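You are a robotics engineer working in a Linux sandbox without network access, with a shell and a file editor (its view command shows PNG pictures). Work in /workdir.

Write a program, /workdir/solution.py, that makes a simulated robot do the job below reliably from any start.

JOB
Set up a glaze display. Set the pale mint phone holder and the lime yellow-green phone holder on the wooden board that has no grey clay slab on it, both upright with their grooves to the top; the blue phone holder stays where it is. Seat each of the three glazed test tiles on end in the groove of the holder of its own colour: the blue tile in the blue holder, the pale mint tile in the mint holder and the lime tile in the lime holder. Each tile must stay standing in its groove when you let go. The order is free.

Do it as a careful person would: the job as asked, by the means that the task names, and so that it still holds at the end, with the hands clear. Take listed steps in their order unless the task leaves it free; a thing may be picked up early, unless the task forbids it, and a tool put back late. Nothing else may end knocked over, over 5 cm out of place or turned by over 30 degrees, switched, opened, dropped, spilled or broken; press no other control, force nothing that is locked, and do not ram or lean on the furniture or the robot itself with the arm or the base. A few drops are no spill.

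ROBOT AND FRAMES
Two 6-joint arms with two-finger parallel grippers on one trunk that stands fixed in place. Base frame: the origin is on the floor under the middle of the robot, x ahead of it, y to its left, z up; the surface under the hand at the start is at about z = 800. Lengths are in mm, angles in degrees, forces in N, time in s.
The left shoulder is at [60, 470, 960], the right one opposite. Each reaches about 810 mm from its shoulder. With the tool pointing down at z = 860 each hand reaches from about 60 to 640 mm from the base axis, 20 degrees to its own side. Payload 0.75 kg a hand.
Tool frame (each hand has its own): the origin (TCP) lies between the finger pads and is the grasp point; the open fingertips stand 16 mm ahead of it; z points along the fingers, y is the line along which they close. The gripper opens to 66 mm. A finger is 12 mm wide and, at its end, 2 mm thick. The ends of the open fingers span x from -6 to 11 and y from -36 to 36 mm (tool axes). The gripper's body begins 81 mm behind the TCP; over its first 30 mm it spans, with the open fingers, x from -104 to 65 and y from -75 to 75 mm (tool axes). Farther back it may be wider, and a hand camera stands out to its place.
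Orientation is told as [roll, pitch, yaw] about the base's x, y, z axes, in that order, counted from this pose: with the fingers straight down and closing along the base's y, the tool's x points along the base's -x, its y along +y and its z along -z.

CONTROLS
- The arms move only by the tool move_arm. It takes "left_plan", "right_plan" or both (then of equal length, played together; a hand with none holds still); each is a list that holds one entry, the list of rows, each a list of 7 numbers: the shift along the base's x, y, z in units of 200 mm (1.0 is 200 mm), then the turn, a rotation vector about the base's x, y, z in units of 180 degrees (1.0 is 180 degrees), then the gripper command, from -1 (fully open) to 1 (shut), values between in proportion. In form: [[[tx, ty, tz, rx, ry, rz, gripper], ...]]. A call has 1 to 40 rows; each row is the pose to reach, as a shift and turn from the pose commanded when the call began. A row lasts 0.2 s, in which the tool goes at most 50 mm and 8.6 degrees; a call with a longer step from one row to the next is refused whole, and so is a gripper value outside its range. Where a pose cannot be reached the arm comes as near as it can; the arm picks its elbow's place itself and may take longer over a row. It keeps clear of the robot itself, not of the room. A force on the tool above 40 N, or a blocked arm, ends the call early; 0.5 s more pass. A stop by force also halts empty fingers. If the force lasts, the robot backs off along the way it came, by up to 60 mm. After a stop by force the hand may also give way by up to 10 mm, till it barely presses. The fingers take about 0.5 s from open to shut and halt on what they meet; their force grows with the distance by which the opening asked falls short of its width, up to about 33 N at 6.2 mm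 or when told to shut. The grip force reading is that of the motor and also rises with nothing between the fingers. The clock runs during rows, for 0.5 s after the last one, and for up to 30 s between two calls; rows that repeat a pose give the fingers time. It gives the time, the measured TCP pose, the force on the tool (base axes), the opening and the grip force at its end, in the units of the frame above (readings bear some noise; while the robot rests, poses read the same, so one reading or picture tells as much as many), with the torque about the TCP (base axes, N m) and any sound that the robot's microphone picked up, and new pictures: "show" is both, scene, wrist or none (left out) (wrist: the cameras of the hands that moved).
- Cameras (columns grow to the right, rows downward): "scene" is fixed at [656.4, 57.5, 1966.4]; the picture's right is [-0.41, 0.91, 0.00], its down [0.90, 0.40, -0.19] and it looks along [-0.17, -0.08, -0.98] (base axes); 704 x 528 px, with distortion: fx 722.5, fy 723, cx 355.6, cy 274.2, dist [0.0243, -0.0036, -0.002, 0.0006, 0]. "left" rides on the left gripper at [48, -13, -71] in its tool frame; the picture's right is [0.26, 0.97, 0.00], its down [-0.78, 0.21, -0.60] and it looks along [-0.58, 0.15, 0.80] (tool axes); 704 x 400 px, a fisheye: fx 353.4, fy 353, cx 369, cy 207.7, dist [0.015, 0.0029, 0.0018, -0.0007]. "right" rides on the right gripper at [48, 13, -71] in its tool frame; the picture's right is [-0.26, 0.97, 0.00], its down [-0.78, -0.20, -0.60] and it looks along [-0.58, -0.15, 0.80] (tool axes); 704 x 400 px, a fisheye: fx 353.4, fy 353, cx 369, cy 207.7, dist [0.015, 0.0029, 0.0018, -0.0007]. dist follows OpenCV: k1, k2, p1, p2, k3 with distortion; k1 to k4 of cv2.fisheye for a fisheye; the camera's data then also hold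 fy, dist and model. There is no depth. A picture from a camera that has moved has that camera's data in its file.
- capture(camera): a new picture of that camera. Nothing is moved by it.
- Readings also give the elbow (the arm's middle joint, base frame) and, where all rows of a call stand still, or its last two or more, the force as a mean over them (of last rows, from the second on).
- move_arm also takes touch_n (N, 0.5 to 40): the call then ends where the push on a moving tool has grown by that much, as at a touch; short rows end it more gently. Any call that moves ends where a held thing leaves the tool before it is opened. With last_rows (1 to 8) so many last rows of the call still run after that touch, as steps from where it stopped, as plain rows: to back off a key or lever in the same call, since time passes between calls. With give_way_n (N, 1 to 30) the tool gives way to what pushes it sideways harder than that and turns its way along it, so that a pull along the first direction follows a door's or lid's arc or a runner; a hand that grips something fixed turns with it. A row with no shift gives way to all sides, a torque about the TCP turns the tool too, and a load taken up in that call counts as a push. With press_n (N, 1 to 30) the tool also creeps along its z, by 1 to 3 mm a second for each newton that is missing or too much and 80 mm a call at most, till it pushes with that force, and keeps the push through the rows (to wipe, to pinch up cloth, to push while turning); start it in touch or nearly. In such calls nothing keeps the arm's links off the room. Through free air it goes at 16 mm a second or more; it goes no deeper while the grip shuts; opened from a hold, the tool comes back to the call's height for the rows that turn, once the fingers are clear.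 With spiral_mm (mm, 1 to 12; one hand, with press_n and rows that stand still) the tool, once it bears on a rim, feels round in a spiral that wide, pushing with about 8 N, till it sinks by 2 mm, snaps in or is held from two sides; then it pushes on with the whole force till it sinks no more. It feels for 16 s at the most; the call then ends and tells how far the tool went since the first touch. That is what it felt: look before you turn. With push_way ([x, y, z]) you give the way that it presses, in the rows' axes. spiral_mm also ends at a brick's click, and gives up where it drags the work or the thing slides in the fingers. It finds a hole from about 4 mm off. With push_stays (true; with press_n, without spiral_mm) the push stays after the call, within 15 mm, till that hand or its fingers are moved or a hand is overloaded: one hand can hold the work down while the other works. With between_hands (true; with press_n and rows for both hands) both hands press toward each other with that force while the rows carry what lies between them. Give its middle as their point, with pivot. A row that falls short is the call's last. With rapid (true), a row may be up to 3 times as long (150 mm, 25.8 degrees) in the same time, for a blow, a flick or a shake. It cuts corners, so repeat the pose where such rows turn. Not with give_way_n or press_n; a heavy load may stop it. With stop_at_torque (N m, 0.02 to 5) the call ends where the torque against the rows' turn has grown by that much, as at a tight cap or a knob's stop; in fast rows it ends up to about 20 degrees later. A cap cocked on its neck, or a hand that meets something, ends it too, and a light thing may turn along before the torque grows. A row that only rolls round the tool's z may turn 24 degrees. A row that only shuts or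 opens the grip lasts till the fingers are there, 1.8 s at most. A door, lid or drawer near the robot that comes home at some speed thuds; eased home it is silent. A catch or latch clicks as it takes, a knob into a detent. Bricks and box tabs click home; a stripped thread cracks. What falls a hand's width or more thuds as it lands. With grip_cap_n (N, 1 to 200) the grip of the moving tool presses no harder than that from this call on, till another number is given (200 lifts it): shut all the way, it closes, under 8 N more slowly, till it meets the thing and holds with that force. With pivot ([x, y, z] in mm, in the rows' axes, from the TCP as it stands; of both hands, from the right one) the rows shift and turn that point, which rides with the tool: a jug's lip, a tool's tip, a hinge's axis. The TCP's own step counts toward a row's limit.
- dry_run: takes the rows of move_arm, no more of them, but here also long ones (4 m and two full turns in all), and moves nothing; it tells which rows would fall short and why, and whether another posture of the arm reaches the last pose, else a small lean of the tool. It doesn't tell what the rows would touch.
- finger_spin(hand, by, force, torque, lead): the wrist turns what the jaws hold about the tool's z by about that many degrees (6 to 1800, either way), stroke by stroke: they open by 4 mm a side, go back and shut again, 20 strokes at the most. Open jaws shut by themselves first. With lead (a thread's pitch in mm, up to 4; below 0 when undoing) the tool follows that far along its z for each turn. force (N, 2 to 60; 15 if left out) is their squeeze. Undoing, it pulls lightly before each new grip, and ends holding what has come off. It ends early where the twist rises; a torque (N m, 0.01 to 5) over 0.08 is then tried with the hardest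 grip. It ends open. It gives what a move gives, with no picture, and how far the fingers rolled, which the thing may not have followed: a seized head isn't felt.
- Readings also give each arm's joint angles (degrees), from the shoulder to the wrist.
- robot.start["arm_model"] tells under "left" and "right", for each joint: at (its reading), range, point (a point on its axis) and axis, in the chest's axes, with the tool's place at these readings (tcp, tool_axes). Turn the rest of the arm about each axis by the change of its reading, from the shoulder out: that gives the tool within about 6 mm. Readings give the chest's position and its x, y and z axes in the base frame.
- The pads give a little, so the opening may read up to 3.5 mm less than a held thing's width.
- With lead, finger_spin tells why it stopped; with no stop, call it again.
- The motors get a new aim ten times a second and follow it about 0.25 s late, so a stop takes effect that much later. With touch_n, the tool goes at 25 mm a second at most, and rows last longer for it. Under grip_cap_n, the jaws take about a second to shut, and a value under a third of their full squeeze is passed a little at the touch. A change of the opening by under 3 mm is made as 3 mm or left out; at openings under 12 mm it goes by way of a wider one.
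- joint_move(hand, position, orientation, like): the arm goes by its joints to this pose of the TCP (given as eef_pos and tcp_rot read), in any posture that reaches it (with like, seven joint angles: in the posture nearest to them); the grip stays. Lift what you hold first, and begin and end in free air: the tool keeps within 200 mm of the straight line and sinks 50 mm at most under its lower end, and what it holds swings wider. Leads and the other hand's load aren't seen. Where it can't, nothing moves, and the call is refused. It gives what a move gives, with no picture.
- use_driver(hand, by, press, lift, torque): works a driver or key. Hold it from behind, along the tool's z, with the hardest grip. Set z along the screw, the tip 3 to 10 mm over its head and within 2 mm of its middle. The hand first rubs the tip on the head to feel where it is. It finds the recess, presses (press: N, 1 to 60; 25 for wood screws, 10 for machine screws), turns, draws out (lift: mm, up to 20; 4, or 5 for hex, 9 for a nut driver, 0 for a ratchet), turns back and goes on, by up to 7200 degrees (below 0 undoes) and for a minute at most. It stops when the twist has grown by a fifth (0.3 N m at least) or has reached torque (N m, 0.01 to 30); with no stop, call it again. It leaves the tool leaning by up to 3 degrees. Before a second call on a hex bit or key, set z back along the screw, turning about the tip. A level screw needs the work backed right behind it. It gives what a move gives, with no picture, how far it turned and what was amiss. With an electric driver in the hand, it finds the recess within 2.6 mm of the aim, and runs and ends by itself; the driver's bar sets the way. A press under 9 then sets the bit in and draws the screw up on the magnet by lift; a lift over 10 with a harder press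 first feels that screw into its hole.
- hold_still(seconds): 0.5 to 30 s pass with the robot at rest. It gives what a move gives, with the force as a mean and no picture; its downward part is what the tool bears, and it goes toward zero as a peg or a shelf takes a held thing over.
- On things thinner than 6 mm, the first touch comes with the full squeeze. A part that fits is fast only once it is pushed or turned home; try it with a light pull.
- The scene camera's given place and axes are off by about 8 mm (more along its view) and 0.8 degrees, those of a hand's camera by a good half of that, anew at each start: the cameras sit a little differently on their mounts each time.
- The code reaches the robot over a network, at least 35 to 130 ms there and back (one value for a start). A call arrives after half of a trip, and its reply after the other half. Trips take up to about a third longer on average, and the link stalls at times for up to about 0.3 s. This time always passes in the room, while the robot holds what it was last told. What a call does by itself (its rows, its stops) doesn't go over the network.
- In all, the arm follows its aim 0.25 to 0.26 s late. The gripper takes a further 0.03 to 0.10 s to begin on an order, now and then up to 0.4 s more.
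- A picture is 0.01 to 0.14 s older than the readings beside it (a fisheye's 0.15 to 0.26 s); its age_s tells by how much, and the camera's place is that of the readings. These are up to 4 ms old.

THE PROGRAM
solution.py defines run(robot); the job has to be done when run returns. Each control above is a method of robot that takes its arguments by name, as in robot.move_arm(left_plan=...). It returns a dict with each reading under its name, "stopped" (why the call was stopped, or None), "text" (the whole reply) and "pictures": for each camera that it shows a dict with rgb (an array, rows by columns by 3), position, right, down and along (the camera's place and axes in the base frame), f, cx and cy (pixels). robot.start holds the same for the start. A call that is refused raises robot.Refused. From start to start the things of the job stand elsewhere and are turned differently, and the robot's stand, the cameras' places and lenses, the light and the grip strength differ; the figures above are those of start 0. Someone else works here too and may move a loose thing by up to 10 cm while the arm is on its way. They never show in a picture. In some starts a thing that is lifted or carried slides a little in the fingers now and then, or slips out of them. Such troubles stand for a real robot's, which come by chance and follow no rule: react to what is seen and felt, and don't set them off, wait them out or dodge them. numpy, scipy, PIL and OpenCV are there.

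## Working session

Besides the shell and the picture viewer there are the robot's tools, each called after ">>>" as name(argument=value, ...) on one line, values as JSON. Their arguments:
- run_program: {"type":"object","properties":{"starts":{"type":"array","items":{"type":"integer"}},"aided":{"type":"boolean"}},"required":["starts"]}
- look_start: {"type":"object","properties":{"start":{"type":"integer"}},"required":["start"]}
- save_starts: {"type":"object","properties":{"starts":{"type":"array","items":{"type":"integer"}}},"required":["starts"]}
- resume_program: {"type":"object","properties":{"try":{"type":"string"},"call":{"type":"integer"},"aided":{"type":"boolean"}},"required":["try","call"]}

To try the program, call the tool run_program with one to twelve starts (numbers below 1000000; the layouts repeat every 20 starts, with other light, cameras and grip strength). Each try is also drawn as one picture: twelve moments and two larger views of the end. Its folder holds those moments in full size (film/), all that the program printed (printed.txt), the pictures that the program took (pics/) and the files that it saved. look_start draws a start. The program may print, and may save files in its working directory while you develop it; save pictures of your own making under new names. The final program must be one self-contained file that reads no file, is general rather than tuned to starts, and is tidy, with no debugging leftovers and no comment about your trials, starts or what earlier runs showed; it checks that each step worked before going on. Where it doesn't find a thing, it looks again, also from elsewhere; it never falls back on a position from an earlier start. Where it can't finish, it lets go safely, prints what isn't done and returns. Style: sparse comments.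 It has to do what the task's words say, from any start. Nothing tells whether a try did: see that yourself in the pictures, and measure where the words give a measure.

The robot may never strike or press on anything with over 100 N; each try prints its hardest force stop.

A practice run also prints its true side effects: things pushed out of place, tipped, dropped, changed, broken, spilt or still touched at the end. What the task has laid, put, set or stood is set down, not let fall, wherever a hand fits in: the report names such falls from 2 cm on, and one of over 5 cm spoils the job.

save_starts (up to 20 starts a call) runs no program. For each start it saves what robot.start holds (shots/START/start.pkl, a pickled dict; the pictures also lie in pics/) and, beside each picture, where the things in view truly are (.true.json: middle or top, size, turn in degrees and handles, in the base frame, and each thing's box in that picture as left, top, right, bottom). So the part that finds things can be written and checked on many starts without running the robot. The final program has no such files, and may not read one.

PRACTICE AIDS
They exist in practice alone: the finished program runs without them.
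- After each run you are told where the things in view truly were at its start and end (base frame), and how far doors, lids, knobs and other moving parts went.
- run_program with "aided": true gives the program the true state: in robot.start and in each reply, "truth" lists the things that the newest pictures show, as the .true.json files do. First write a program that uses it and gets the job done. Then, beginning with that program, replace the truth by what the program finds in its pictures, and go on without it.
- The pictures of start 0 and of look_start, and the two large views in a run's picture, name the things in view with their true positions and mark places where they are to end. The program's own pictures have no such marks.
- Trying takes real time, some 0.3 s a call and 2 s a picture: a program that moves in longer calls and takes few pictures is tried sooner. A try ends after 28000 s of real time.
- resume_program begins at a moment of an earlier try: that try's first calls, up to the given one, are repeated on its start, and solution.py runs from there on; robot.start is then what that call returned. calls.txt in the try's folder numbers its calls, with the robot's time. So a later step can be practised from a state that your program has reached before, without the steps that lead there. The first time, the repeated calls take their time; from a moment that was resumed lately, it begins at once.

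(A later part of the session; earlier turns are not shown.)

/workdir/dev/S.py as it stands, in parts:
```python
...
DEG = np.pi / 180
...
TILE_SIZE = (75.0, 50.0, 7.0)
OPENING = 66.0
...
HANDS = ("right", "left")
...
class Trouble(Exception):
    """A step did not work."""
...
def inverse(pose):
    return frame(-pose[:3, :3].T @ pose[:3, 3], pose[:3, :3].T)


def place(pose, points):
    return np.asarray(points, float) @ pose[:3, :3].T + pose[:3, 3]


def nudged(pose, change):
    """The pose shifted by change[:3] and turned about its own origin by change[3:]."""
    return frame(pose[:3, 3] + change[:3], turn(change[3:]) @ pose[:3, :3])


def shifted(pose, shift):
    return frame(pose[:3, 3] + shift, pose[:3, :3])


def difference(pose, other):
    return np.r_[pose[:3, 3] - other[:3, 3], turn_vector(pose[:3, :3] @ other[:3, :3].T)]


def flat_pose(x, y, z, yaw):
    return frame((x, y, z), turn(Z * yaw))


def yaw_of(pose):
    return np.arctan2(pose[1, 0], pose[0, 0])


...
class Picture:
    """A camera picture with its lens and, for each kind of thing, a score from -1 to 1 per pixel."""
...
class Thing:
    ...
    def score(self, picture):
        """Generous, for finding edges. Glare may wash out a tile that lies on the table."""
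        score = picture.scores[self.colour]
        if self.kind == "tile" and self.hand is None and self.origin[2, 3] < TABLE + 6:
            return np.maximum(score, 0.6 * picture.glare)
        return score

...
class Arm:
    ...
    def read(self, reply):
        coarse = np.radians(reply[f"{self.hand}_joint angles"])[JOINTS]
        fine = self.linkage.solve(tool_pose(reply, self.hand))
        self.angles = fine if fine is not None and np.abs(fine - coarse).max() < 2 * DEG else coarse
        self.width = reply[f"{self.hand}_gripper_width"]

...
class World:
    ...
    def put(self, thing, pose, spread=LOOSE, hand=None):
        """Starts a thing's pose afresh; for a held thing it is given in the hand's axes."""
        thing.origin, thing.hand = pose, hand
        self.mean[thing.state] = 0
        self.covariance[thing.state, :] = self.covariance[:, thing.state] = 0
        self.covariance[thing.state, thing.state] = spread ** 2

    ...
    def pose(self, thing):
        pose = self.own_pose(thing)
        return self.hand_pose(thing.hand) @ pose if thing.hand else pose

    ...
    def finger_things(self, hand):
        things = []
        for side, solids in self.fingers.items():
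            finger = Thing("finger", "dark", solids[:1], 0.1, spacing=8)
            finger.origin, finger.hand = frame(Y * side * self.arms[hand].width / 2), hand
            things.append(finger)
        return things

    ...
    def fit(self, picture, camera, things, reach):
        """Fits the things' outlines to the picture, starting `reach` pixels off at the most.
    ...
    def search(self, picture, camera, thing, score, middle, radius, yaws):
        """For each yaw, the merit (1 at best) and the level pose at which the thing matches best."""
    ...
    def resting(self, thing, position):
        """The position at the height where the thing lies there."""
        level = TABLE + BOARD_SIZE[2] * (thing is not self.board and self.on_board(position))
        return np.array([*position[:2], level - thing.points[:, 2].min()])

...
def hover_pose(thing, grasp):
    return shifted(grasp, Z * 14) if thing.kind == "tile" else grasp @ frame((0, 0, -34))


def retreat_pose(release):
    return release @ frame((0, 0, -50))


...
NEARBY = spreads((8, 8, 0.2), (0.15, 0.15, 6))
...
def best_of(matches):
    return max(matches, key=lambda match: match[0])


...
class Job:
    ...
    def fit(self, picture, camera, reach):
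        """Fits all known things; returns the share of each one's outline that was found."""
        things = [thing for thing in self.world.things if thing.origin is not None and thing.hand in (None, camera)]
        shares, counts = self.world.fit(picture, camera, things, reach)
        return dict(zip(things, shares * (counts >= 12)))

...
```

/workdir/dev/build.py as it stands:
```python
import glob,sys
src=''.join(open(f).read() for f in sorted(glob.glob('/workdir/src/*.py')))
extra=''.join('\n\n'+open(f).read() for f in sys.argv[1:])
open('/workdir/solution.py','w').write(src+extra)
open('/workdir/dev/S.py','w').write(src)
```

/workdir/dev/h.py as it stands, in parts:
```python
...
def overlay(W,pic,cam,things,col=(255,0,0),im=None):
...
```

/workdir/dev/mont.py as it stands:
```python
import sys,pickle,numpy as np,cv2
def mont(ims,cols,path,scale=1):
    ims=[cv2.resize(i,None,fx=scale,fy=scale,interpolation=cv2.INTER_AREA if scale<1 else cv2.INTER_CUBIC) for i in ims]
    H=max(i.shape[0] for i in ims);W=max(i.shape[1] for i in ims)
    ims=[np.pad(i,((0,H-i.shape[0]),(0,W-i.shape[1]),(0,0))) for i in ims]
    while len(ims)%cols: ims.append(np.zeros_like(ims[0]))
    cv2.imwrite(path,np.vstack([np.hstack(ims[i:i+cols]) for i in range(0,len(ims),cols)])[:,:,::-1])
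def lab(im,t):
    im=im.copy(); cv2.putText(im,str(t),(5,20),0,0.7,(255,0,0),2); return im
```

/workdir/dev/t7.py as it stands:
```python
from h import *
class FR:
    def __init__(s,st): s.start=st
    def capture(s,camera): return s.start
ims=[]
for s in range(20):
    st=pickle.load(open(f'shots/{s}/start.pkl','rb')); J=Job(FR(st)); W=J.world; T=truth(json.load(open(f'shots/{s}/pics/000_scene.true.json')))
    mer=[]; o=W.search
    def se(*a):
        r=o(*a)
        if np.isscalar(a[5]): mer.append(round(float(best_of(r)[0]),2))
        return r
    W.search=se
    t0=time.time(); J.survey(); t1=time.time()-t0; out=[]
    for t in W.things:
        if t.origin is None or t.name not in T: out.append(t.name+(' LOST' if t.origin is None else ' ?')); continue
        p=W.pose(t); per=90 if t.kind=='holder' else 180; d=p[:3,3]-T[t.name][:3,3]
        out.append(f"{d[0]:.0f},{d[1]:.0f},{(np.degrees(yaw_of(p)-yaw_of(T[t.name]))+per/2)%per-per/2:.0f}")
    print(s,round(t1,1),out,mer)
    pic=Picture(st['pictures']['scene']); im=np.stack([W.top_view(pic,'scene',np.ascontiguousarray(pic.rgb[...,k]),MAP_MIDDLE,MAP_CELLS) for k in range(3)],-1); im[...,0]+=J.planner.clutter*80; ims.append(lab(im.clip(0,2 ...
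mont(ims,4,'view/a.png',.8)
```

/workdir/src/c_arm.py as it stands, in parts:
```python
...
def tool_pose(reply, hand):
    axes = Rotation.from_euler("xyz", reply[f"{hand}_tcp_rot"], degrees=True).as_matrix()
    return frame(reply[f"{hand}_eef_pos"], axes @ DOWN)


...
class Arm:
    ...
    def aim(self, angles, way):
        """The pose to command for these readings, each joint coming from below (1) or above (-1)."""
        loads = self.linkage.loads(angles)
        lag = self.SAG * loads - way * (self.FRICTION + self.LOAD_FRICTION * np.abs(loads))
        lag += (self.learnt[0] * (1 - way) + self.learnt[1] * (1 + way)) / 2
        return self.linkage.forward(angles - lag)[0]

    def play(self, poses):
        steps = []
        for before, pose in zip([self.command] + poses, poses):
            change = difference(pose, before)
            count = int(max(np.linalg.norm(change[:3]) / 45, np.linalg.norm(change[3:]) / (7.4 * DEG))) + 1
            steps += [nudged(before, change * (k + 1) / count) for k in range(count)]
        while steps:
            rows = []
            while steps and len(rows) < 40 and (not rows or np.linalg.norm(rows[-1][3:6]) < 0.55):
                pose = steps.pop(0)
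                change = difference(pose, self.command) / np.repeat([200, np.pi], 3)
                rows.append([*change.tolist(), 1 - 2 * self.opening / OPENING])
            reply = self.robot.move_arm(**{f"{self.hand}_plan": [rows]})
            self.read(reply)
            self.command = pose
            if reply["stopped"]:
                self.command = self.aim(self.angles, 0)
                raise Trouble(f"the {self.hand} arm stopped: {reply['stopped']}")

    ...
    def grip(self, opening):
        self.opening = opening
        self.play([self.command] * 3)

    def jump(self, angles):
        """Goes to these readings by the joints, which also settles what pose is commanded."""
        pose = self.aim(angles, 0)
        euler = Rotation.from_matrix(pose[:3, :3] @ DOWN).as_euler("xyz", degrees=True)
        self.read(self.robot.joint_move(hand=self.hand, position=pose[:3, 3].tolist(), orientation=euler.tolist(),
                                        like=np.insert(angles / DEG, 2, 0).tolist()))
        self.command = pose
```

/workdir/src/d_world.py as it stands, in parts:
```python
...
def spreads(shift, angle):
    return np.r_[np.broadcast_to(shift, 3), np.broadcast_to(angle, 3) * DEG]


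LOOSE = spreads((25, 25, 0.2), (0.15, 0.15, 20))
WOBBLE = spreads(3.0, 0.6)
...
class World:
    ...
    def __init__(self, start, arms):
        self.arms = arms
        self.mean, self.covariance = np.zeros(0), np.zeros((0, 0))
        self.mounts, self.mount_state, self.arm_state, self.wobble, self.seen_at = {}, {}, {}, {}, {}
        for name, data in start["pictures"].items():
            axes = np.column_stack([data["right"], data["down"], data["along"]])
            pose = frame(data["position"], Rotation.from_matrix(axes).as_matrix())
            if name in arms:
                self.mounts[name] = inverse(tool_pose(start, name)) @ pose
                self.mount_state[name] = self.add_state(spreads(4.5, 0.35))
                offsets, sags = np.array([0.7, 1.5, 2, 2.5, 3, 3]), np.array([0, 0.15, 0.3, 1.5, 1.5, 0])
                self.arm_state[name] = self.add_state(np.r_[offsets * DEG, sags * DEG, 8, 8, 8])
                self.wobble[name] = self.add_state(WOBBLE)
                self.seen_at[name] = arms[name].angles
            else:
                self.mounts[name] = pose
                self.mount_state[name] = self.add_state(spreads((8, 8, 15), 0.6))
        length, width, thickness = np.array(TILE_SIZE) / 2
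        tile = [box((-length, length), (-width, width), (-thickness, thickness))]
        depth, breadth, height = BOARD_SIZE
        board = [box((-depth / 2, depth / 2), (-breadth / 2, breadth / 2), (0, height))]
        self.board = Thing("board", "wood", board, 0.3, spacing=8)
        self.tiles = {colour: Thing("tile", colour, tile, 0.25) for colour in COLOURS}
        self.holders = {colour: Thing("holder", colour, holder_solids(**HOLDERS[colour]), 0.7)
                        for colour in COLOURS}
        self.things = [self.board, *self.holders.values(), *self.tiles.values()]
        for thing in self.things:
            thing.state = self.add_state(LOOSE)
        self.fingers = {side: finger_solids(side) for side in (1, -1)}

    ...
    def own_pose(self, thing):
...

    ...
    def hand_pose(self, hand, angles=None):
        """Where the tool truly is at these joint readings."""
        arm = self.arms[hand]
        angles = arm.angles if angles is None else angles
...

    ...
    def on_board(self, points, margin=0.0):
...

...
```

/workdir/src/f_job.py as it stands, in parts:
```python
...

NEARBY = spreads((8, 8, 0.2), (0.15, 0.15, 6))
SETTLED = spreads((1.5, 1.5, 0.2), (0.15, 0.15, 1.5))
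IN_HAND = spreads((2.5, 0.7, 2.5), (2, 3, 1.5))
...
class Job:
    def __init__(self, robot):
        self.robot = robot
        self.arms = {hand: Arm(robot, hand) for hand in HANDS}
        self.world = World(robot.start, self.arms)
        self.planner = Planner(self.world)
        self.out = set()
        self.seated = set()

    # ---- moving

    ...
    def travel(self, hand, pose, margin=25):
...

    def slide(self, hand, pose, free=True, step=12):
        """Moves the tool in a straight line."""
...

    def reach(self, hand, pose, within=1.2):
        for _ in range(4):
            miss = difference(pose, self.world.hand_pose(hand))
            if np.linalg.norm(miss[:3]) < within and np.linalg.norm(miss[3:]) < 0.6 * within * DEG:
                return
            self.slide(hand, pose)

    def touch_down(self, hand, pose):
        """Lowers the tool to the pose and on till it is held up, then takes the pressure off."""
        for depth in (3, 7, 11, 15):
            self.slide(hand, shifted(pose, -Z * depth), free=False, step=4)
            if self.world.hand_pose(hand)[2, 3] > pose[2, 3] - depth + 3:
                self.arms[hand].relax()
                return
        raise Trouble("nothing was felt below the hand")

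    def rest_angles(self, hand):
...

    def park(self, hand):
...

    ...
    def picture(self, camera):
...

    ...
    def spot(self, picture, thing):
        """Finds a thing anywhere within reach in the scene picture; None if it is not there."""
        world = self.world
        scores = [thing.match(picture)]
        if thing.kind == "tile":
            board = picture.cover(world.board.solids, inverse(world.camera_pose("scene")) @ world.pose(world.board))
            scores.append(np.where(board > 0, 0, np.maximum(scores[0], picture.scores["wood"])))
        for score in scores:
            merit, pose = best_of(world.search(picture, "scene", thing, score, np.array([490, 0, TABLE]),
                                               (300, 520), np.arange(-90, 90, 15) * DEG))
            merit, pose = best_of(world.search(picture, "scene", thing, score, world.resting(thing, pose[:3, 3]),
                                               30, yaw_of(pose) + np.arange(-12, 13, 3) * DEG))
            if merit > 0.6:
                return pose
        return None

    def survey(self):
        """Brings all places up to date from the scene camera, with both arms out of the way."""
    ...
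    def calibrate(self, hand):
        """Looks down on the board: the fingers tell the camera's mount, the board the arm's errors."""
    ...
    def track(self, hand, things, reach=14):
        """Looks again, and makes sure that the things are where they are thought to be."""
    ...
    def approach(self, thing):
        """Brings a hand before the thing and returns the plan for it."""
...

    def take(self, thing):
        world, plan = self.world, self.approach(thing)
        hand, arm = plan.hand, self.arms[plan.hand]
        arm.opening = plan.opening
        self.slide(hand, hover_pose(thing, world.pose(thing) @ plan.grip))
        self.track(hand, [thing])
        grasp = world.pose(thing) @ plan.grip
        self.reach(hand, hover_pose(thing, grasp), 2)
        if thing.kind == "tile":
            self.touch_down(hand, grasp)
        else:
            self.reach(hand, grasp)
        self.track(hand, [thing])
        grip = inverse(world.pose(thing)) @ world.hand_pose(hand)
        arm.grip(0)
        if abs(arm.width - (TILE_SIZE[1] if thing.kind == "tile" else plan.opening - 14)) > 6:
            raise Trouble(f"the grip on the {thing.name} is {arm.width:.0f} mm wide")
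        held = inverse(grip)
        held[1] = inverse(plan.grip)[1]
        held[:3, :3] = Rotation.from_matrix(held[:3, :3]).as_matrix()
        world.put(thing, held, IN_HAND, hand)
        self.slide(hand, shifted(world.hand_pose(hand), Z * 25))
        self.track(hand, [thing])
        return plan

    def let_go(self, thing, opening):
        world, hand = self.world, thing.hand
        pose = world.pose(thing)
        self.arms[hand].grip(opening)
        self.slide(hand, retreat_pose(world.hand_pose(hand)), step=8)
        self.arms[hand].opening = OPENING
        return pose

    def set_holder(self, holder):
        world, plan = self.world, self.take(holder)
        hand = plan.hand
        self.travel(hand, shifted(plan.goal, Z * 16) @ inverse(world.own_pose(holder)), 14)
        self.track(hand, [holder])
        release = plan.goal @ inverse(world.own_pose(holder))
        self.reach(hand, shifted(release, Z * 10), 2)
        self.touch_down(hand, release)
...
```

>>> resume_program(try="005_start1", call=25, aided=true)

```text
start 1: the program ran to its end; ended at 66 s after 9 calls; force stops 0; side effects: holder mint is still touched; picture: runs/006_start1/film.png
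truly, at the start (base frame, mm): mint phone holder middle [606.0, 252.0, 820.0], turned 103.0 degrees; ware board top [500.0, 0.0, 812.0], turned -90.0 degrees; lime green phone holder middle [525.0, -280.0, 820.0], turned 92.0 degrees; blue test tile middle [328.0, -46.0, 803.0], turned 7.0 degrees; blue phone holder groove top [500.0, 0.0, 817.0], turned -90.0 degrees; mint test tile middle [411.0, 238.0, 803.0], turned -92.0 degrees; mint phone holder groove top [604.0, 260.0, 806.0], turned 103.0 degrees; lime test tile middle [265.0, -241.0, 803.0], turned 83.0 degrees; lime green phone holder groove top [525.0, -273.0, 805.0], turned 92.0 degrees; needle tool middle [400.0, 784.0, 805.0], turned -90.0 degrees; blue phone holder middle [500.0, 5.0, 830.0], turned -90.0 degrees; ware board middle [500.0, 0.0, 806.0], turned -90.0 degrees; clay lump middle [587.0, 798.0, 821.0]; clay slab middle [570.0, 530.0, 815.0]; slab board middle [615.0, 530.0, 806.0], turned -90.0 degrees
truly, at the end (base frame, mm): mint phone holder middle [607.0, 253.0, 831.0], turned 101.0 degrees; ware board top [500.0, 0.0, 812.0], turned -90.0 degrees; lime green phone holder middle [525.0, -280.0, 820.0], turned 92.0 degrees; blue test tile middle [328.0, -46.0, 803.0], turned 7.0 degrees; blue phone holder groove top [500.0, 0.0, 817.0], turned -90.0 degrees; mint test tile middle [411.0, 238.0, 803.0], turned -92.0 degrees; mint phone holder groove top [605.0, 261.0, 817.0], turned 101.0 degrees; lime test tile middle [265.0, -241.0, 803.0], turned 83.0 degrees; lime green phone holder groove top [525.0, -273.0, 805.0], turned 92.0 degrees; dark green phone holder middle [729.0, 86.0, 817.0], turned -93.0 degrees; blue phone holder middle [500.0, 5.0, 830.0], turned -90.0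 degrees; ware board middle [500.0, 0.0, 806.0], turned -90.0 degrees; slab guide stick middle [680.0, 522.0, 815.0], turned -90.0 degrees; slab board middle [615.0, 530.0, 806.0], turned -90.0 degrees; clay slab middle [570.0, 530.0, 815.0]; mobile phone middle [899.0, 123.0, 806.0], turned -94.0 degrees
truly, parts that move: banding wheel turns from 0 (shut) to 360 (open) degrees: 0 at the start, 0 to 0 on the way, 0 at the end
57.2 [602.2, 226.9, 831.0] 40.6 32.9 None [([605.0, 254.0, 820.0], 103.0, 0, [800.0, 840.0])]
58.9 [606.2, 224.8, 845.2] 37.1 31.7 None [([609.0, 252.0, 820.0], 100.0, 0, [800.0, 840.0])]
60.0 [606.1, 224.5, 847.7] 35.8 27.8 None [([609.0, 252.0, 820.0], 101.0, 1, [800.0, 841.0])]
61.0 [605.4, 224.7, 847.6] 35.8 27.0 None [([608.0, 252.0, 820.0], 101.0, 1, [800.0, 841.0])]
62.0 [604.1, 225.5, 847.8] 35.8 27.4 None [([606.0, 253.0, 820.0], 101.0, 1, [800.0, 841.0])]
63.0 [605.5, 225.1, 852.6] 35.8 27.4 None [([608.0, 252.0, 825.0], 101.0, 1, [805.0, 846.0])]
64.0 [604.8, 225.8, 853.4] 35.8 26.9 None [([607.0, 253.0, 826.0], 101.0, 1, [806.0, 846.0])]
65.0 [605.5, 225.4, 857.5] 35.8 27.7 None [([608.0, 253.0, 830.0], 101.0, 1, [810.0, 851.0])]
66.0 [604.5, 225.9, 858.0] 35.8 27.7 None [([607.0, 253.0, 831.0], 101.0, 1, [810.0, 851.0])]
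```

```bash
cd /workdir; ls runs/006_start1/pics | head -30; python - <<'E'
import sys,glob,cv2; sys.path.insert(0,'dev')
from mont import *
fs=sorted(glob.glob('runs/006_start1/pics/*left.png'))[-9:]
mont([lab(cv2.imread(f)[:,:,::-1],f[-12:]) for f in (fs[0],fs[1],fs[2],fs[-1])],2,'view/a.png',1)
E
```

```text
034_left.json
034_left.png
035_left.json
035_left.png
036_left.json
036_left.png
038_left.json
038_left.png
039_left.json
039_left.png
040_left.json
040_left.png
041_left.json
041_left.png
042_left.json
042_left.png
044_left.json
044_left.png
045_left.json
045_left.png
```

View /workdir/view/a.png

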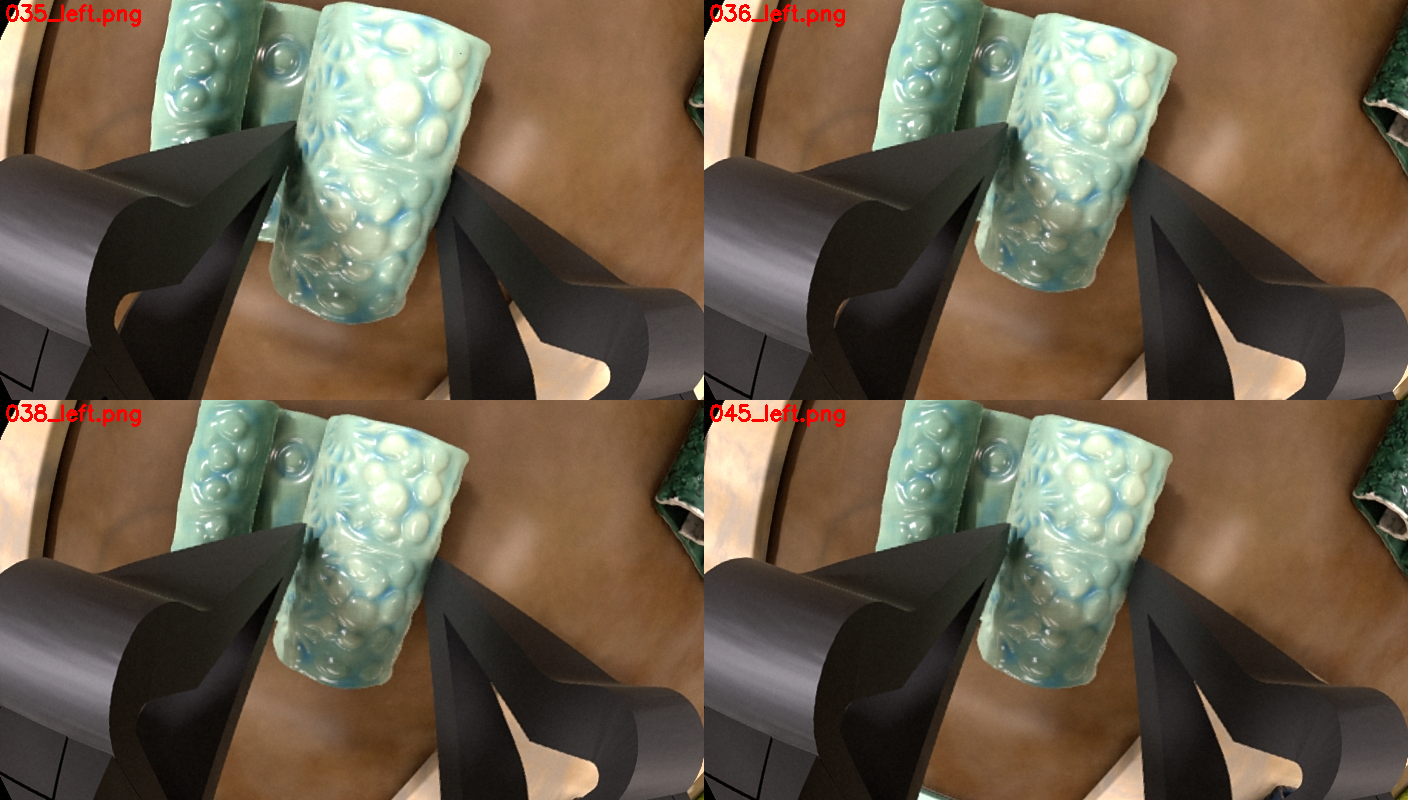

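```bash
cd /workdir; cat > dev/x1.py <<'E'
def run(robot):
    h='left'
    def mv(d,g,n=2,show='wrist',hold=2,**k):
        r=robot.move_arm(**{h+'_plan':[[[d[0]/200*min(1,(i+1)/n),d[1]/200*min(1,(i+1)/n),d[2]/200*min(1,(i+1)/n),0,0,0,g] for i in range(n+hold)]]},**({'show':show} if show else {}),**k)
        t=[(x['centre'],x['yaw'],x['tilt'],x['foot_top_z']) for x in r.get('truth',[]) if x['name']=='mint phone holder']
        print(d,g,r['time'],r[h+'_eef_pos'],r[h+'_gripper_width'],r[h+'_grasp_force'],r['stopped'],t); return r
    for i in range(3):
        mv((0,0,0),1,1,None)
        r=mv((0,0,30),1,6)
        if r['stopped']: break
        mv((0,0,-30),1,6)
        mv((0,0,0),-0.66,1,None)
        mv((0,0,-8),-0.66,1,None)
        mv((0,0,8),-0.66,1,None)
E
python dev/build.py dev/x1.py
```

```text
(no output)
```

>>> resume_program(try="005_start1", call=25, aided=true)

```text
start 1: the program ran to its end; ended at 85 s after 18 calls; force stops 0; side effects: none; picture: runs/007_start1/film.png
truly, at the start (base frame, mm): mint phone holder middle [606.0, 252.0, 820.0], turned 103.0 degrees; ware board top [500.0, 0.0, 812.0], turned -90.0 degrees; lime green phone holder middle [525.0, -280.0, 820.0], turned 92.0 degrees; blue test tile middle [328.0, -46.0, 803.0], turned 7.0 degrees; blue phone holder groove top [500.0, 0.0, 817.0], turned -90.0 degrees; mint test tile middle [411.0, 238.0, 803.0], turned -92.0 degrees; mint phone holder groove top [604.0, 260.0, 806.0], turned 103.0 degrees; lime test tile middle [265.0, -241.0, 803.0], turned 83.0 degrees; lime green phone holder groove top [525.0, -273.0, 805.0], turned 92.0 degrees; needle tool middle [400.0, 784.0, 805.0], turned -90.0 degrees; blue phone holder middle [500.0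, 5.0, 830.0], turned -90.0 degrees; ware board middle [500.0, 0.0, 806.0], turned -90.0 degrees; clay lump middle [587.0, 798.0, 821.0]; clay slab middle [570.0, 530.0, 815.0]; slab board middle [615.0, 530.0, 806.0], turned -90.0 degrees
truly, at the end (base frame, mm): mint phone holder middle [609.0, 251.0, 820.0], turned 102.0 degrees; ware board top [500.0, 0.0, 812.0], turned -90.0 degrees; lime green phone holder middle [525.0, -280.0, 820.0], turned 92.0 degrees; blue test tile middle [328.0, -46.0, 803.0], turned 7.0 degrees; blue phone holder groove top [500.0, 0.0, 817.0], turned -90.0 degrees; mint test tile middle [411.0, 238.0, 803.0], turned -92.0 degrees; mint phone holder groove top [607.0, 259.0, 806.0], turned 102.0 degrees; lime test tile middle [265.0, -241.0, 803.0], turned 83.0 degrees; lime green phone holder groove top [525.0, -273.0, 805.0], turned 92.0 degrees; dark green phone holder middle [729.0, 86.0, 817.0], turned -93.0 degrees; blue phone holder middle [500.0, 5.0, 830.0], turned -90.0 degrees; ware board middle [500.0, 0.0, 806.0], turned -90.0 degrees; slab board middle [615.0, 530.0, 806.0], turned -90.0 degrees; slab guide stick middle [680.0, 522.0, 815.0], turned -90.0 degrees; clay slab middle [570.0, 530.0, 815.0]; slab guide stick middle [708.0, 530.0, 815.0], turned -91.0 degrees
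(0, 0, 0) 1 57.2 [602.4, 227.0, 830.9] 40.6 33.4 None [([605.0, 254.0, 820.0], 103.0, 0, [800.0, 840.0])]
(0, 0, 30) 1 59.4 [600.5, 228.2, 844.2] 40.6 33.0 None [([603.0, 255.0, 834.0], 103.0, 2, [812.0, 855.0])]
(0, 0, -30) 1 61.6 [604.8, 225.2, 837.3] 40.6 33.2 None [([608.0, 252.0, 826.0], 103.0, 0, [806.0, 847.0])]
(0, 0, 0) -0.66 63.0 [604.7, 225.2, 834.8] 54.6 0.0 None [([607.0, 251.0, 820.0], 103.0, 0, [800.0, 840.0])]
(0, 0, -8) -0.66 64.2 [605.6, 224.9, 832.6] 54.6 0.1 None [([607.0, 251.0, 820.0], 103.0, 0, [800.0, 840.0])]
(0, 0, 8) -0.66 65.5 [603.0, 226.4, 832.2] 54.6 0.0 None [([607.0, 251.0, 820.0], 103.0, 0, [800.0, 840.0])]
(0, 0, 0) 1 66.8 [602.8, 226.1, 832.3] 40.6 33.2 None [([607.0, 253.0, 820.0], 103.0, 0, [800.0, 840.0])]
(0, 0, 30) 1 69.0 [600.2, 228.1, 843.3] 40.6 33.3 None [([604.0, 255.0, 831.0], 103.0, 2, [809.0, 853.0])]
(0, 0, -30) 1 71.3 [604.7, 224.9, 836.8] 40.6 33.0 None [([609.0, 252.0, 824.0], 103.0, 0, [804.0, 844.0])]
(0, 0, 0) -0.66 72.7 [605.0, 224.8, 835.6] 54.6 0.0 None [([609.0, 252.0, 820.0], 103.0, 0, [800.0, 840.0])]
(0, 0, -8) -0.66 73.9 [605.1, 224.4, 832.8] 54.6 0.0 None [([609.0, 252.0, 820.0], 103.0, 0, [800.0, 840.0])]
(0, 0, 8) -0.66 75.1 [603.3, 225.6, 832.6] 54.6 0.1 None [([609.0, 252.0, 820.0], 103.0, 0, [800.0, 840.0])]
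(0, 0, 0) 1 76.5 [602.1, 225.8, 832.4] 40.6 32.9 None [([608.0, 253.0, 820.0], 103.0, 0, [800.0, 840.0])]
(0, 0, 30) 1 78.7 [599.9, 227.8, 843.5] 40.6 33.6 None [([605.0, 255.0, 831.0], 103.0, 2, [809.0, 853.0])]
(0, 0, -30) 1 80.9 [605.4, 224.4, 838.5] 40.6 32.9 None [([611.0, 252.0, 826.0], 103.0, 0, [806.0, 846.0])]
(0, 0, 0) -0.66 82.1 [605.3, 224.6, 835.8] 54.6 0.1 None [([609.0, 251.0, 820.0], 102.0, 0, [800.0, 840.0])]
(0, 0, -8) -0.66 83.3 [604.6, 224.9, 831.1] 54.6 0.0 None [([609.0, 251.0, 820.0], 102.0, 0, [800.0, 840.0])]
(0, 0, 8) -0.66 84.5 [601.7, 226.5, 830.4] 54.6 0.1 None [([609.0, 251.0, 820.0], 102.0, 0, [800.0, 840.0])]
```

```bash
cd /workdir; python - <<'E'
s=open('dev/x1.py').read()
s=s[:s.index('    for i in range(3)')]+'''    mv((0,0,0),1,1,None); mv((0,0,30),1,6); mv((0,0,-30),1,6)
    for i in range(4):
        mv((0,0,0),-0.66,1,None)
        mv((0,0,-8),-0.66,1,None)
        mv((0,0,8),-0.66,1,None)
        mv((0,0,0),1,1,None)
        r=mv((0,0,30),1,1)
        if r['stopped']: break
        mv((0,0,-30),1,6)
'''
open('dev/x1.py','w').write(s)
E
python dev/build.py dev/x1.py
```

```text
(no output)
```

>>> resume_program(try="005_start1", call=25, aided=true)

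```text
start 1: the program ran to its end; ended at 96 s after 27 calls; force stops 0; side effects: holder mint is still touched; picture: runs/008_start1/film.png
truly, at the start (base frame, mm): mint phone holder middle [606.0, 252.0, 820.0], turned 103.0 degrees; ware board top [500.0, 0.0, 812.0], turned -90.0 degrees; lime green phone holder middle [525.0, -280.0, 820.0], turned 92.0 degrees; blue test tile middle [328.0, -46.0, 803.0], turned 7.0 degrees; blue phone holder groove top [500.0, 0.0, 817.0], turned -90.0 degrees; mint test tile middle [411.0, 238.0, 803.0], turned -92.0 degrees; mint phone holder groove top [604.0, 260.0, 806.0], turned 103.0 degrees; lime test tile middle [265.0, -241.0, 803.0], turned 83.0 degrees; lime green phone holder groove top [525.0, -273.0, 805.0], turned 92.0 degrees; needle tool middle [400.0, 784.0, 805.0], turned -90.0 degrees; blue phone holder middle [500.0, 5.0, 830.0], turned -90.0 degrees; ware board middle [500.0, 0.0, 806.0], turned -90.0 degrees; clay lump middle [587.0, 798.0, 821.0]; clay slab middle [570.0, 530.0, 815.0]; slab board middle [615.0, 530.0, 806.0], turned -90.0 degrees
truly, at the end (base frame, mm): mint phone holder middle [614.0, 252.0, 820.0], turned 101.0 degrees; ware board top [500.0, 0.0, 812.0], turned -90.0 degrees; lime green phone holder middle [525.0, -280.0, 820.0], turned 92.0 degrees; blue test tile middle [328.0, -46.0, 803.0], turned 7.0 degrees; blue phone holder groove top [500.0, 0.0, 817.0], turned -90.0 degrees; mint test tile middle [411.0, 238.0, 803.0], turned -92.0 degrees; mint phone holder groove top [613.0, 260.0, 806.0], turned 101.0 degrees; lime test tile middle [265.0, -241.0, 803.0], turned 83.0 degrees; lime green phone holder groove top [525.0, -273.0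, 805.0], turned 92.0 degrees; dark green phone holder middle [729.0, 86.0, 817.0], turned -93.0 degrees; blue phone holder middle [500.0, 5.0, 830.0], turned -90.0 degrees; ware board middle [500.0, 0.0, 806.0], turned -90.0 degrees; slab board middle [615.0, 530.0, 806.0], turned -90.0 degrees; slab guide stick middle [680.0, 522.0, 815.0], turned -90.0 degrees; clay slab middle [570.0, 530.0, 815.0]; mobile phone middle [899.0, 123.0, 806.0], turned -94.0 degrees
.0, 840.0])]
(0, 0, -8) -0.66 64.2 [605.6, 224.9, 832.6] 54.6 0.1 None [([607.0, 251.0, 820.0], 103.0, 0, [800.0, 840.0])]
(0, 0, 8) -0.66 65.5 [603.0, 226.4, 832.2] 54.6 0.0 None [([607.0, 251.0, 820.0], 103.0, 0, [800.0, 840.0])]
(0, 0, 0) 1 66.8 [602.8, 226.1, 832.3] 40.6 33.2 None [([607.0, 253.0, 820.0], 103.0, 0, [800.0, 840.0])]
(0, 0, 30) 1 68.0 [600.5, 228.0, 844.0] 40.6 33.3 None [([604.0, 255.0, 832.0], 103.0, 2, [810.0, 854.0])]
(0, 0, -30) 1 70.3 [605.1, 224.7, 837.1] 40.6 33.0 None [([609.0, 252.0, 825.0], 103.0, 0, [805.0, 845.0])]
(0, 0, 0) -0.66 71.7 [605.5, 224.7, 836.6] 54.6 0.0 None [([610.0, 253.0, 820.0], 104.0, 0, [800.0, 840.0])]
(0, 0, -8) -0.66 73.0 [604.8, 225.2, 831.9] 54.6 0.0 None [([610.0, 253.0, 820.0], 104.0, 0, [800.0, 840.0])]
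(0, 0, 8) -0.66 74.2 [602.4, 226.6, 832.0] 54.6 0.0 None [([610.0, 253.0, 820.0], 104.0, 0, [800.0, 840.0])]
(0, 0, 0) 1 75.6 [602.0, 225.8, 832.3] 40.6 33.0 None [([609.0, 254.0, 820.0], 104.0, 0, [800.0, 840.0])]
(0, 0, 30) 1 76.9 [600.5, 227.2, 845.5] 40.6 32.7 None [([607.0, 255.0, 833.0], 104.0, 1, [812.0, 855.0])]
(0, 0, -30) 1 79.1 [605.9, 224.4, 839.2] 40.6 32.8 None [([613.0, 252.0, 827.0], 104.0, 1, [806.0, 848.0])]
(0, 0, 0) -0.66 80.5 [605.7, 224.5, 836.6] 54.6 0.1 None [([612.0, 252.0, 820.0], 103.0, 0, [800.0, 840.0])]
(0, 0, -8) -0.66 81.8 [605.0, 224.8, 831.4] 54.6 0.1 None [([612.0, 252.0, 820.0], 103.0, 0, [800.0, 840.0])]
(0, 0, 8) -0.66 83.0 [602.9, 226.3, 830.7] 54.6 0.0 None [([612.0, 252.0, 820.0], 103.0, 0, [800.0, 840.0])]
(0, 0, 0) 1 84.4 [601.6, 225.8, 831.8] 40.6 33.4 None [([610.0, 254.0, 821.0], 103.0, 0, [801.0, 841.0])]
(0, 0, 30) 1 85.5 [598.2, 227.8, 841.2] 40.6 33.1 None [([606.0, 256.0, 831.0], 103.0, 2, [809.0, 853.0])]
(0, 0, -30) 1 87.8 [605.3, 224.6, 838.4] 40.6 32.6 None [([614.0, 253.0, 828.0], 103.0, 0, [808.0, 848.0])]
(0, 0, 0) -0.66 89.2 [605.0, 224.4, 838.1] 54.6 0.0 None [([615.0, 251.0, 820.0], 102.0, 0, [800.0, 840.0])]
(0, 0, -8) -0.66 90.4 [607.1, 223.3, 838.0] 54.6 0.0 None [([615.0, 251.0, 820.0], 102.0, 0, [800.0, 840.0])]
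(0, 0, 8) -0.66 91.6 [604.7, 224.6, 837.3] 54.6 0.2 None [([615.0, 251.0, 820.0], 102.0, 0, [800.0, 840.0])]
(0, 0, 0) 1 93.0 [605.2, 224.2, 837.3] 40.3 32.7 None [([615.0, 252.0, 820.0], 102.0, 0, [800.0, 840.0])]
(0, 0, 30) 1 94.2 [601.0, 226.1, 845.9] 40.3 32.9 None [([610.0, 254.0, 829.0], 102.0, 2, [807.0, 851.0])]
(0, 0, -30) 1 96.4 [604.6, 223.4, 837.5] 40.3 33.3 None [([614.0, 252.0, 820.0], 101.0, 0, [800.0, 840.0])]
```

```bash
cd /workdir; cat >> dev/h.py <<'E'
import glob
_C={}
def load(run):
    if run not in _C: _C[run]=pickle.load(open(sorted(glob.glob(f'/workdir/runs/{run:03d}_*'))[0]+'/log.pkl','rb'))
    return _C[run]
class FR:
    def __init__(s,st): s.start=st; s.reply=st
    def capture(s,camera): return s.reply
def restore(run,n):
    st,L,sn=load(run); s=[x for x in sn if x['n']==n][0]; J=Job(FR(st)); W=J.world
    W.mean,W.covariance=s['mean'].copy(),s['cov'].copy(); W.seen_at=dict(s['seen'])
    for t,(o,h) in zip(W.things,s['things']): t.origin,t.hand=o,h
    for h,(a,w) in s['arms'].items(): J.arms[h].angles,J.arms[h].width=a,w
    J.seated={t for t in W.things if t.name in s['seated']}; J.robot.reply=L[n-1][2]
    return J,Picture(L[n-1][2]['pictures'][s['cam']]),s['cam']
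def gray(a): return np.repeat(np.clip((a+1)*127.5,0,255).astype(np.uint8)[...,None],3,2)
E
python dev/build.py; cat > dev/t9.py <<'E'
from h import *
J,pic,h=restore(5,7); W=J.world; ims=[overlay(W,pic,h,W.things)]
print(W.fit(pic,h,W.finger_things(h),40)); print(W.fit(pic,h,[W.board],70)); ims.append(overlay(W,pic,h,W.things))
t=W.holders['blue']; pose=W.pose(t); print(pose)
m=[best_of(W.search(pic,h,t,t.score(pic),W.resting(t,pose[:3,3]),40,yaw_of(pose)+(q+np.arange(-21,22,3))*DEG)) for q in (0,90,180,270)]
for a,p in m:
    W.put(t,p,NEARBY); mm,cc=W.mean.copy(),W.covariance.copy(); print(a,p[:3,3],yaw_of(p)/DEG,W.fit(pic,h,[t],12)); ims.append(overlay(W,pic,h,W.things)); W.mean,W.covariance=mm,cc
mont(ims,3,'view/a.png',.9)
E
python dev/t9.py
```

```text
(array([0.54, 0.48]), array([47, 33]))
(array([0.99]), array([77]))
[[  0.01   1.    -0.   479.04]
 [ -1.     0.01  -0.     8.63]
 [ -0.     0.     1.   812.  ]
 [  0.     0.     0.     1.  ]]
0.84418446 [479.04  11.13 812.  ] -92.21405353849904 (array([0.8]), array([134]))
0.82651687 [481.54  11.13 812.  ] -2.214053538499049 (array([0.57]), array([85]))
0.834516 [481.54   8.63 812.  ] 87.78594646150096 (array([0.77]), array([128]))
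0.8187112 [481.54  11.13 812.  ] -179.21405353849906 (array([0.61]), array([91]))
```

View /workdir/view/a.png

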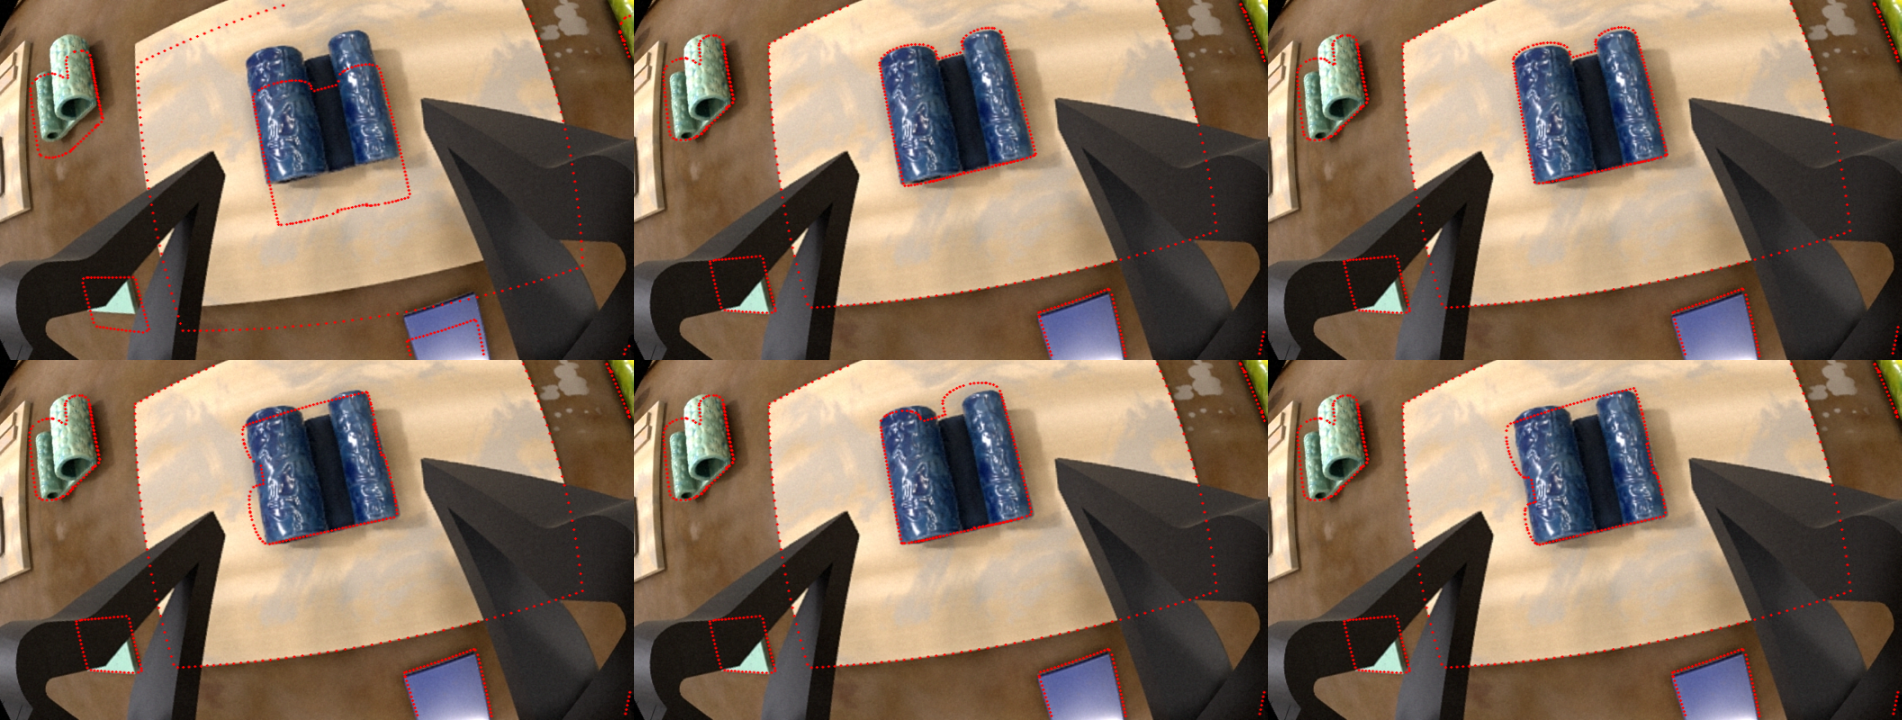

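```bash
cd /workdir; python - <<'E'
p='src/d_world.py'; s=open(p).read()
s=s.replace("LOOSE = spreads((25, 25, 0.2), (0.15, 0.15, 20))","LOOSE = spreads((50, 50, 0.2), (0.15, 0.15, 15))")
s=s.replace("sags * DEG, 8, 8, 8]","sags * DEG, 5, 5, 5]")
open(p,'w').write(s)

p='src/c_arm.py'; s=open(p).read()
s=s.replace('''                self.command = self.aim(self.angles, 0)
                raise''','''                self.command = tool_pose(reply, self.hand)
                raise''')
open(p,'w').write(s)

p='src/f_job.py'; s=open(p).read()
s=s.replace('''NEARBY = spreads((8, 8, 0.2), (0.15, 0.15, 6))
''','')
s=s.replace('NEARBY','LOOSE')
a=s.index('    def reach(self'); b=s.index('    def touch_down')
s=s[:a]+'''    def reach(self, hand, pose, within=1.5):
        """Goes to the pose, then trims the miss sideways; small steps in height only stick and slip."""
        self.slide(hand, pose)
        for _ in range(2):
            miss = difference(pose, self.world.hand_pose(hand))
            if np.linalg.norm(miss[:2]) < within and abs(miss[2]) < 4 and np.linalg.norm(miss[3:]) < DEG:
                return
            self.slide(hand, shifted(pose, -Z * miss[2] * (abs(miss[2]) < 4)))

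'''+s[b:]
s=s.replace('''np.maximum(scores[0], picture.scores["wood"])''','''np.maximum(scores[0], picture.glare)''')
s=s.replace('if merit > 0.6:','if merit > 0.65:')
a=s.index('    def take(self')
s=s[:a]+'''    def take(self, thing):
        world, plan = self.world, self.approach(thing)
        hand, arm = plan.hand, self.arms[plan.hand]
        arm.opening = plan.opening
        self.slide(hand, hover_pose(thing, world.pose(thing) @ plan.grip))
        self.track(hand, [thing])
        grasp = world.pose(thing) @ plan.grip
        if thing.kind == "tile":
            self.touch_down(hand, grasp)
        else:
            self.reach(hand, grasp, 3)
        self.track(hand, [thing])
        held = inverse(world.hand_pose(hand)) @ world.pose(thing)
        arm.grip(0)
        if abs(arm.width - (TILE_SIZE[1] if thing.kind == "tile" else plan.opening - 14)) > 6:
            raise Trouble(f"the grip on the {thing.name} is {arm.width:.0f} mm wide")
        # Shutting squares the thing up between the fingers.
        planned = inverse(plan.grip)
        change = difference(held, planned) * (1, 0, 1, 0, 1, 0)
        world.put(thing, nudged(planned, change), IN_HAND, hand)
        self.taken_at = world.hand_pose(hand)
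        self.slide(hand, shifted(self.taken_at, Z * 22), step=5)
        self.track(hand, [thing])
        return plan

    def let_go(self, thing):
        """Opens, draws the hand back and returns where the thing was left."""
        hand, pose = thing.hand, self.world.pose(thing)
        arm = self.arms[hand]
        self.world.put(thing, pose)
        arm.grip(OPENING if thing.kind == "tile" else min(arm.width + 13, OPENING))
        self.slide(hand, retreat_pose(self.world.hand_pose(hand)), step=8)
        arm.opening = OPENING
        return pose

    def lay(self, thing, goal):
        world, hand = self.world, thing.hand
        self.travel(hand, shifted(goal, Z * 16) @ inverse(world.own_pose(thing)), 14)
        self.track(hand, [thing])
        self.touch_down(hand, goal @ inverse(world.own_pose(thing)))
        pose = self.let_go(thing)
        world.put(thing, flat_pose(*world.resting(thing, pose[:3, 3]), yaw_of(pose)))
        self.track(hand, [thing])

    def set_holder(self, holder):
        self.lay(holder, self.take(holder).goal)

    def seat_tile(self, tile):
        world, plan = self.world, self.take(tile)
        hand, holder = plan.hand, world.holders[tile.colour]
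        seat = inverse(world.pose(holder)) @ plan.goal

        def release(height):
            return shifted(world.pose(holder) @ seat, Z * height) @ inverse(world.own_pose(tile))

        self.travel(hand, release(60), 14)
        self.track(hand, [tile, holder], 20)
        self.reach(hand, release(40))
        self.track(hand, [tile, holder])
        self.reach(hand, release(12))
        self.track(hand, [holder])
        self.touch_down(hand, release(0))
        self.track(hand, [holder])
        world.put(tile, self.let_go(tile), spreads((3, 3, 1), (6, 6, 3)))
        self.seated.add(tile)
        self.track(hand, [tile, holder])

    def recover(self):
        """Puts back what a hand still holds, and frees the hand."""
        world = self.world
        for hand in list(self.out):
            arm = self.arms[hand]
            held = next((thing for thing in world.things if thing.hand == hand), None)
            if held and arm.width > 20:
                self.travel(hand, shifted(self.taken_at, Z * 30), 25)
                self.touch_down(hand, self.taken_at)
                self.let_go(held)
            elif held:
                held.origin, held.hand = None, None
                self.slide(hand, shifted(world.hand_pose(hand), Z * 50))
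            else:
                if arm.opening == 0:
                    arm.grip(min(arm.width + 13, OPENING))
                self.slide(hand, retreat_pose(world.hand_pose(hand)))
            arm.opening = OPENING
            self.park(hand)

    def placed(self, holder):
        return holder.origin is not None and self.world.on_board(place(self.world.pose(holder), holder.points))

    def steps_left(self):
        holders, tiles = self.world.holders, self.world.tiles
        return ([(self.set_holder, holders[colour]) for colour in ("mint", "lime") if not self.placed(holders[colour])]
                + [(self.seat_tile, tile) for tile in tiles.values() if tile not in self.seated])

    def work(self):
        for hand, arm in self.arms.items():
            arm.jump(self.rest_angles(hand))
        self.survey()
        for hand in HANDS:
            self.calibrate(hand)
        tries = collections.Counter()
        while True:
            self.survey()
            steps = [(step, thing) for step, thing in self.steps_left() if tries[thing] < 3 and thing.origin is not None
                     and (thing.kind == "holder" or self.placed(self.world.holders[thing.colour]))]
            if not steps:
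                return
            step, thing = steps[0]
            tries[thing] += 1
            try:
                step(thing)
            except Trouble as trouble:
                print(trouble)
                self.recover()


def run(robot):
    Job(robot).work()
'''
s=s.replace("        self.seated = set()\n","        self.seated = set()\n        self.taken_at = None\n")
open(p,'w').write(s)
E
python dev/build.py dev/wrap.py; python dev/t7.py | tail -4
```

```text
16 0.4 ['-15,-37,1', '-13,-33,1', '-9,-45,3', '-16,-29,0', '-16,-35,-0', '-14,-46,1', '-17,-29,0'] [0.81, 0.83, 0.76, 0.89, 0.74, 0.91, 0.92]
17 0.4 ['13,4,-0', '12,3,-0', '9,-5,-0', '13,4,0', '11,4,-0', '9,2,0', '13,5,-0'] [0.89, 0.82, 0.84, 0.92, 0.84, 0.87, 0.9]
18 0.4 ['-17,-11,0', '-16,-12,1', '-14,-15,-0', '-16,-10,1', '-18,-14,1', '-17,-17,-0', '-18,-11,1'] [0.86, 0.85, 0.86, 0.91, 0.88, 0.88, 0.92]
19 0.4 ['2,-10,0', '2,-10,-0', '6,-13,1', '2,-10,1', '2,-10,1', '3,-13,-1', '2,-10,-0'] [0.91, 0.81, 0.8, 0.86, 0.89, 0.45, 0.8, 0.9]
```

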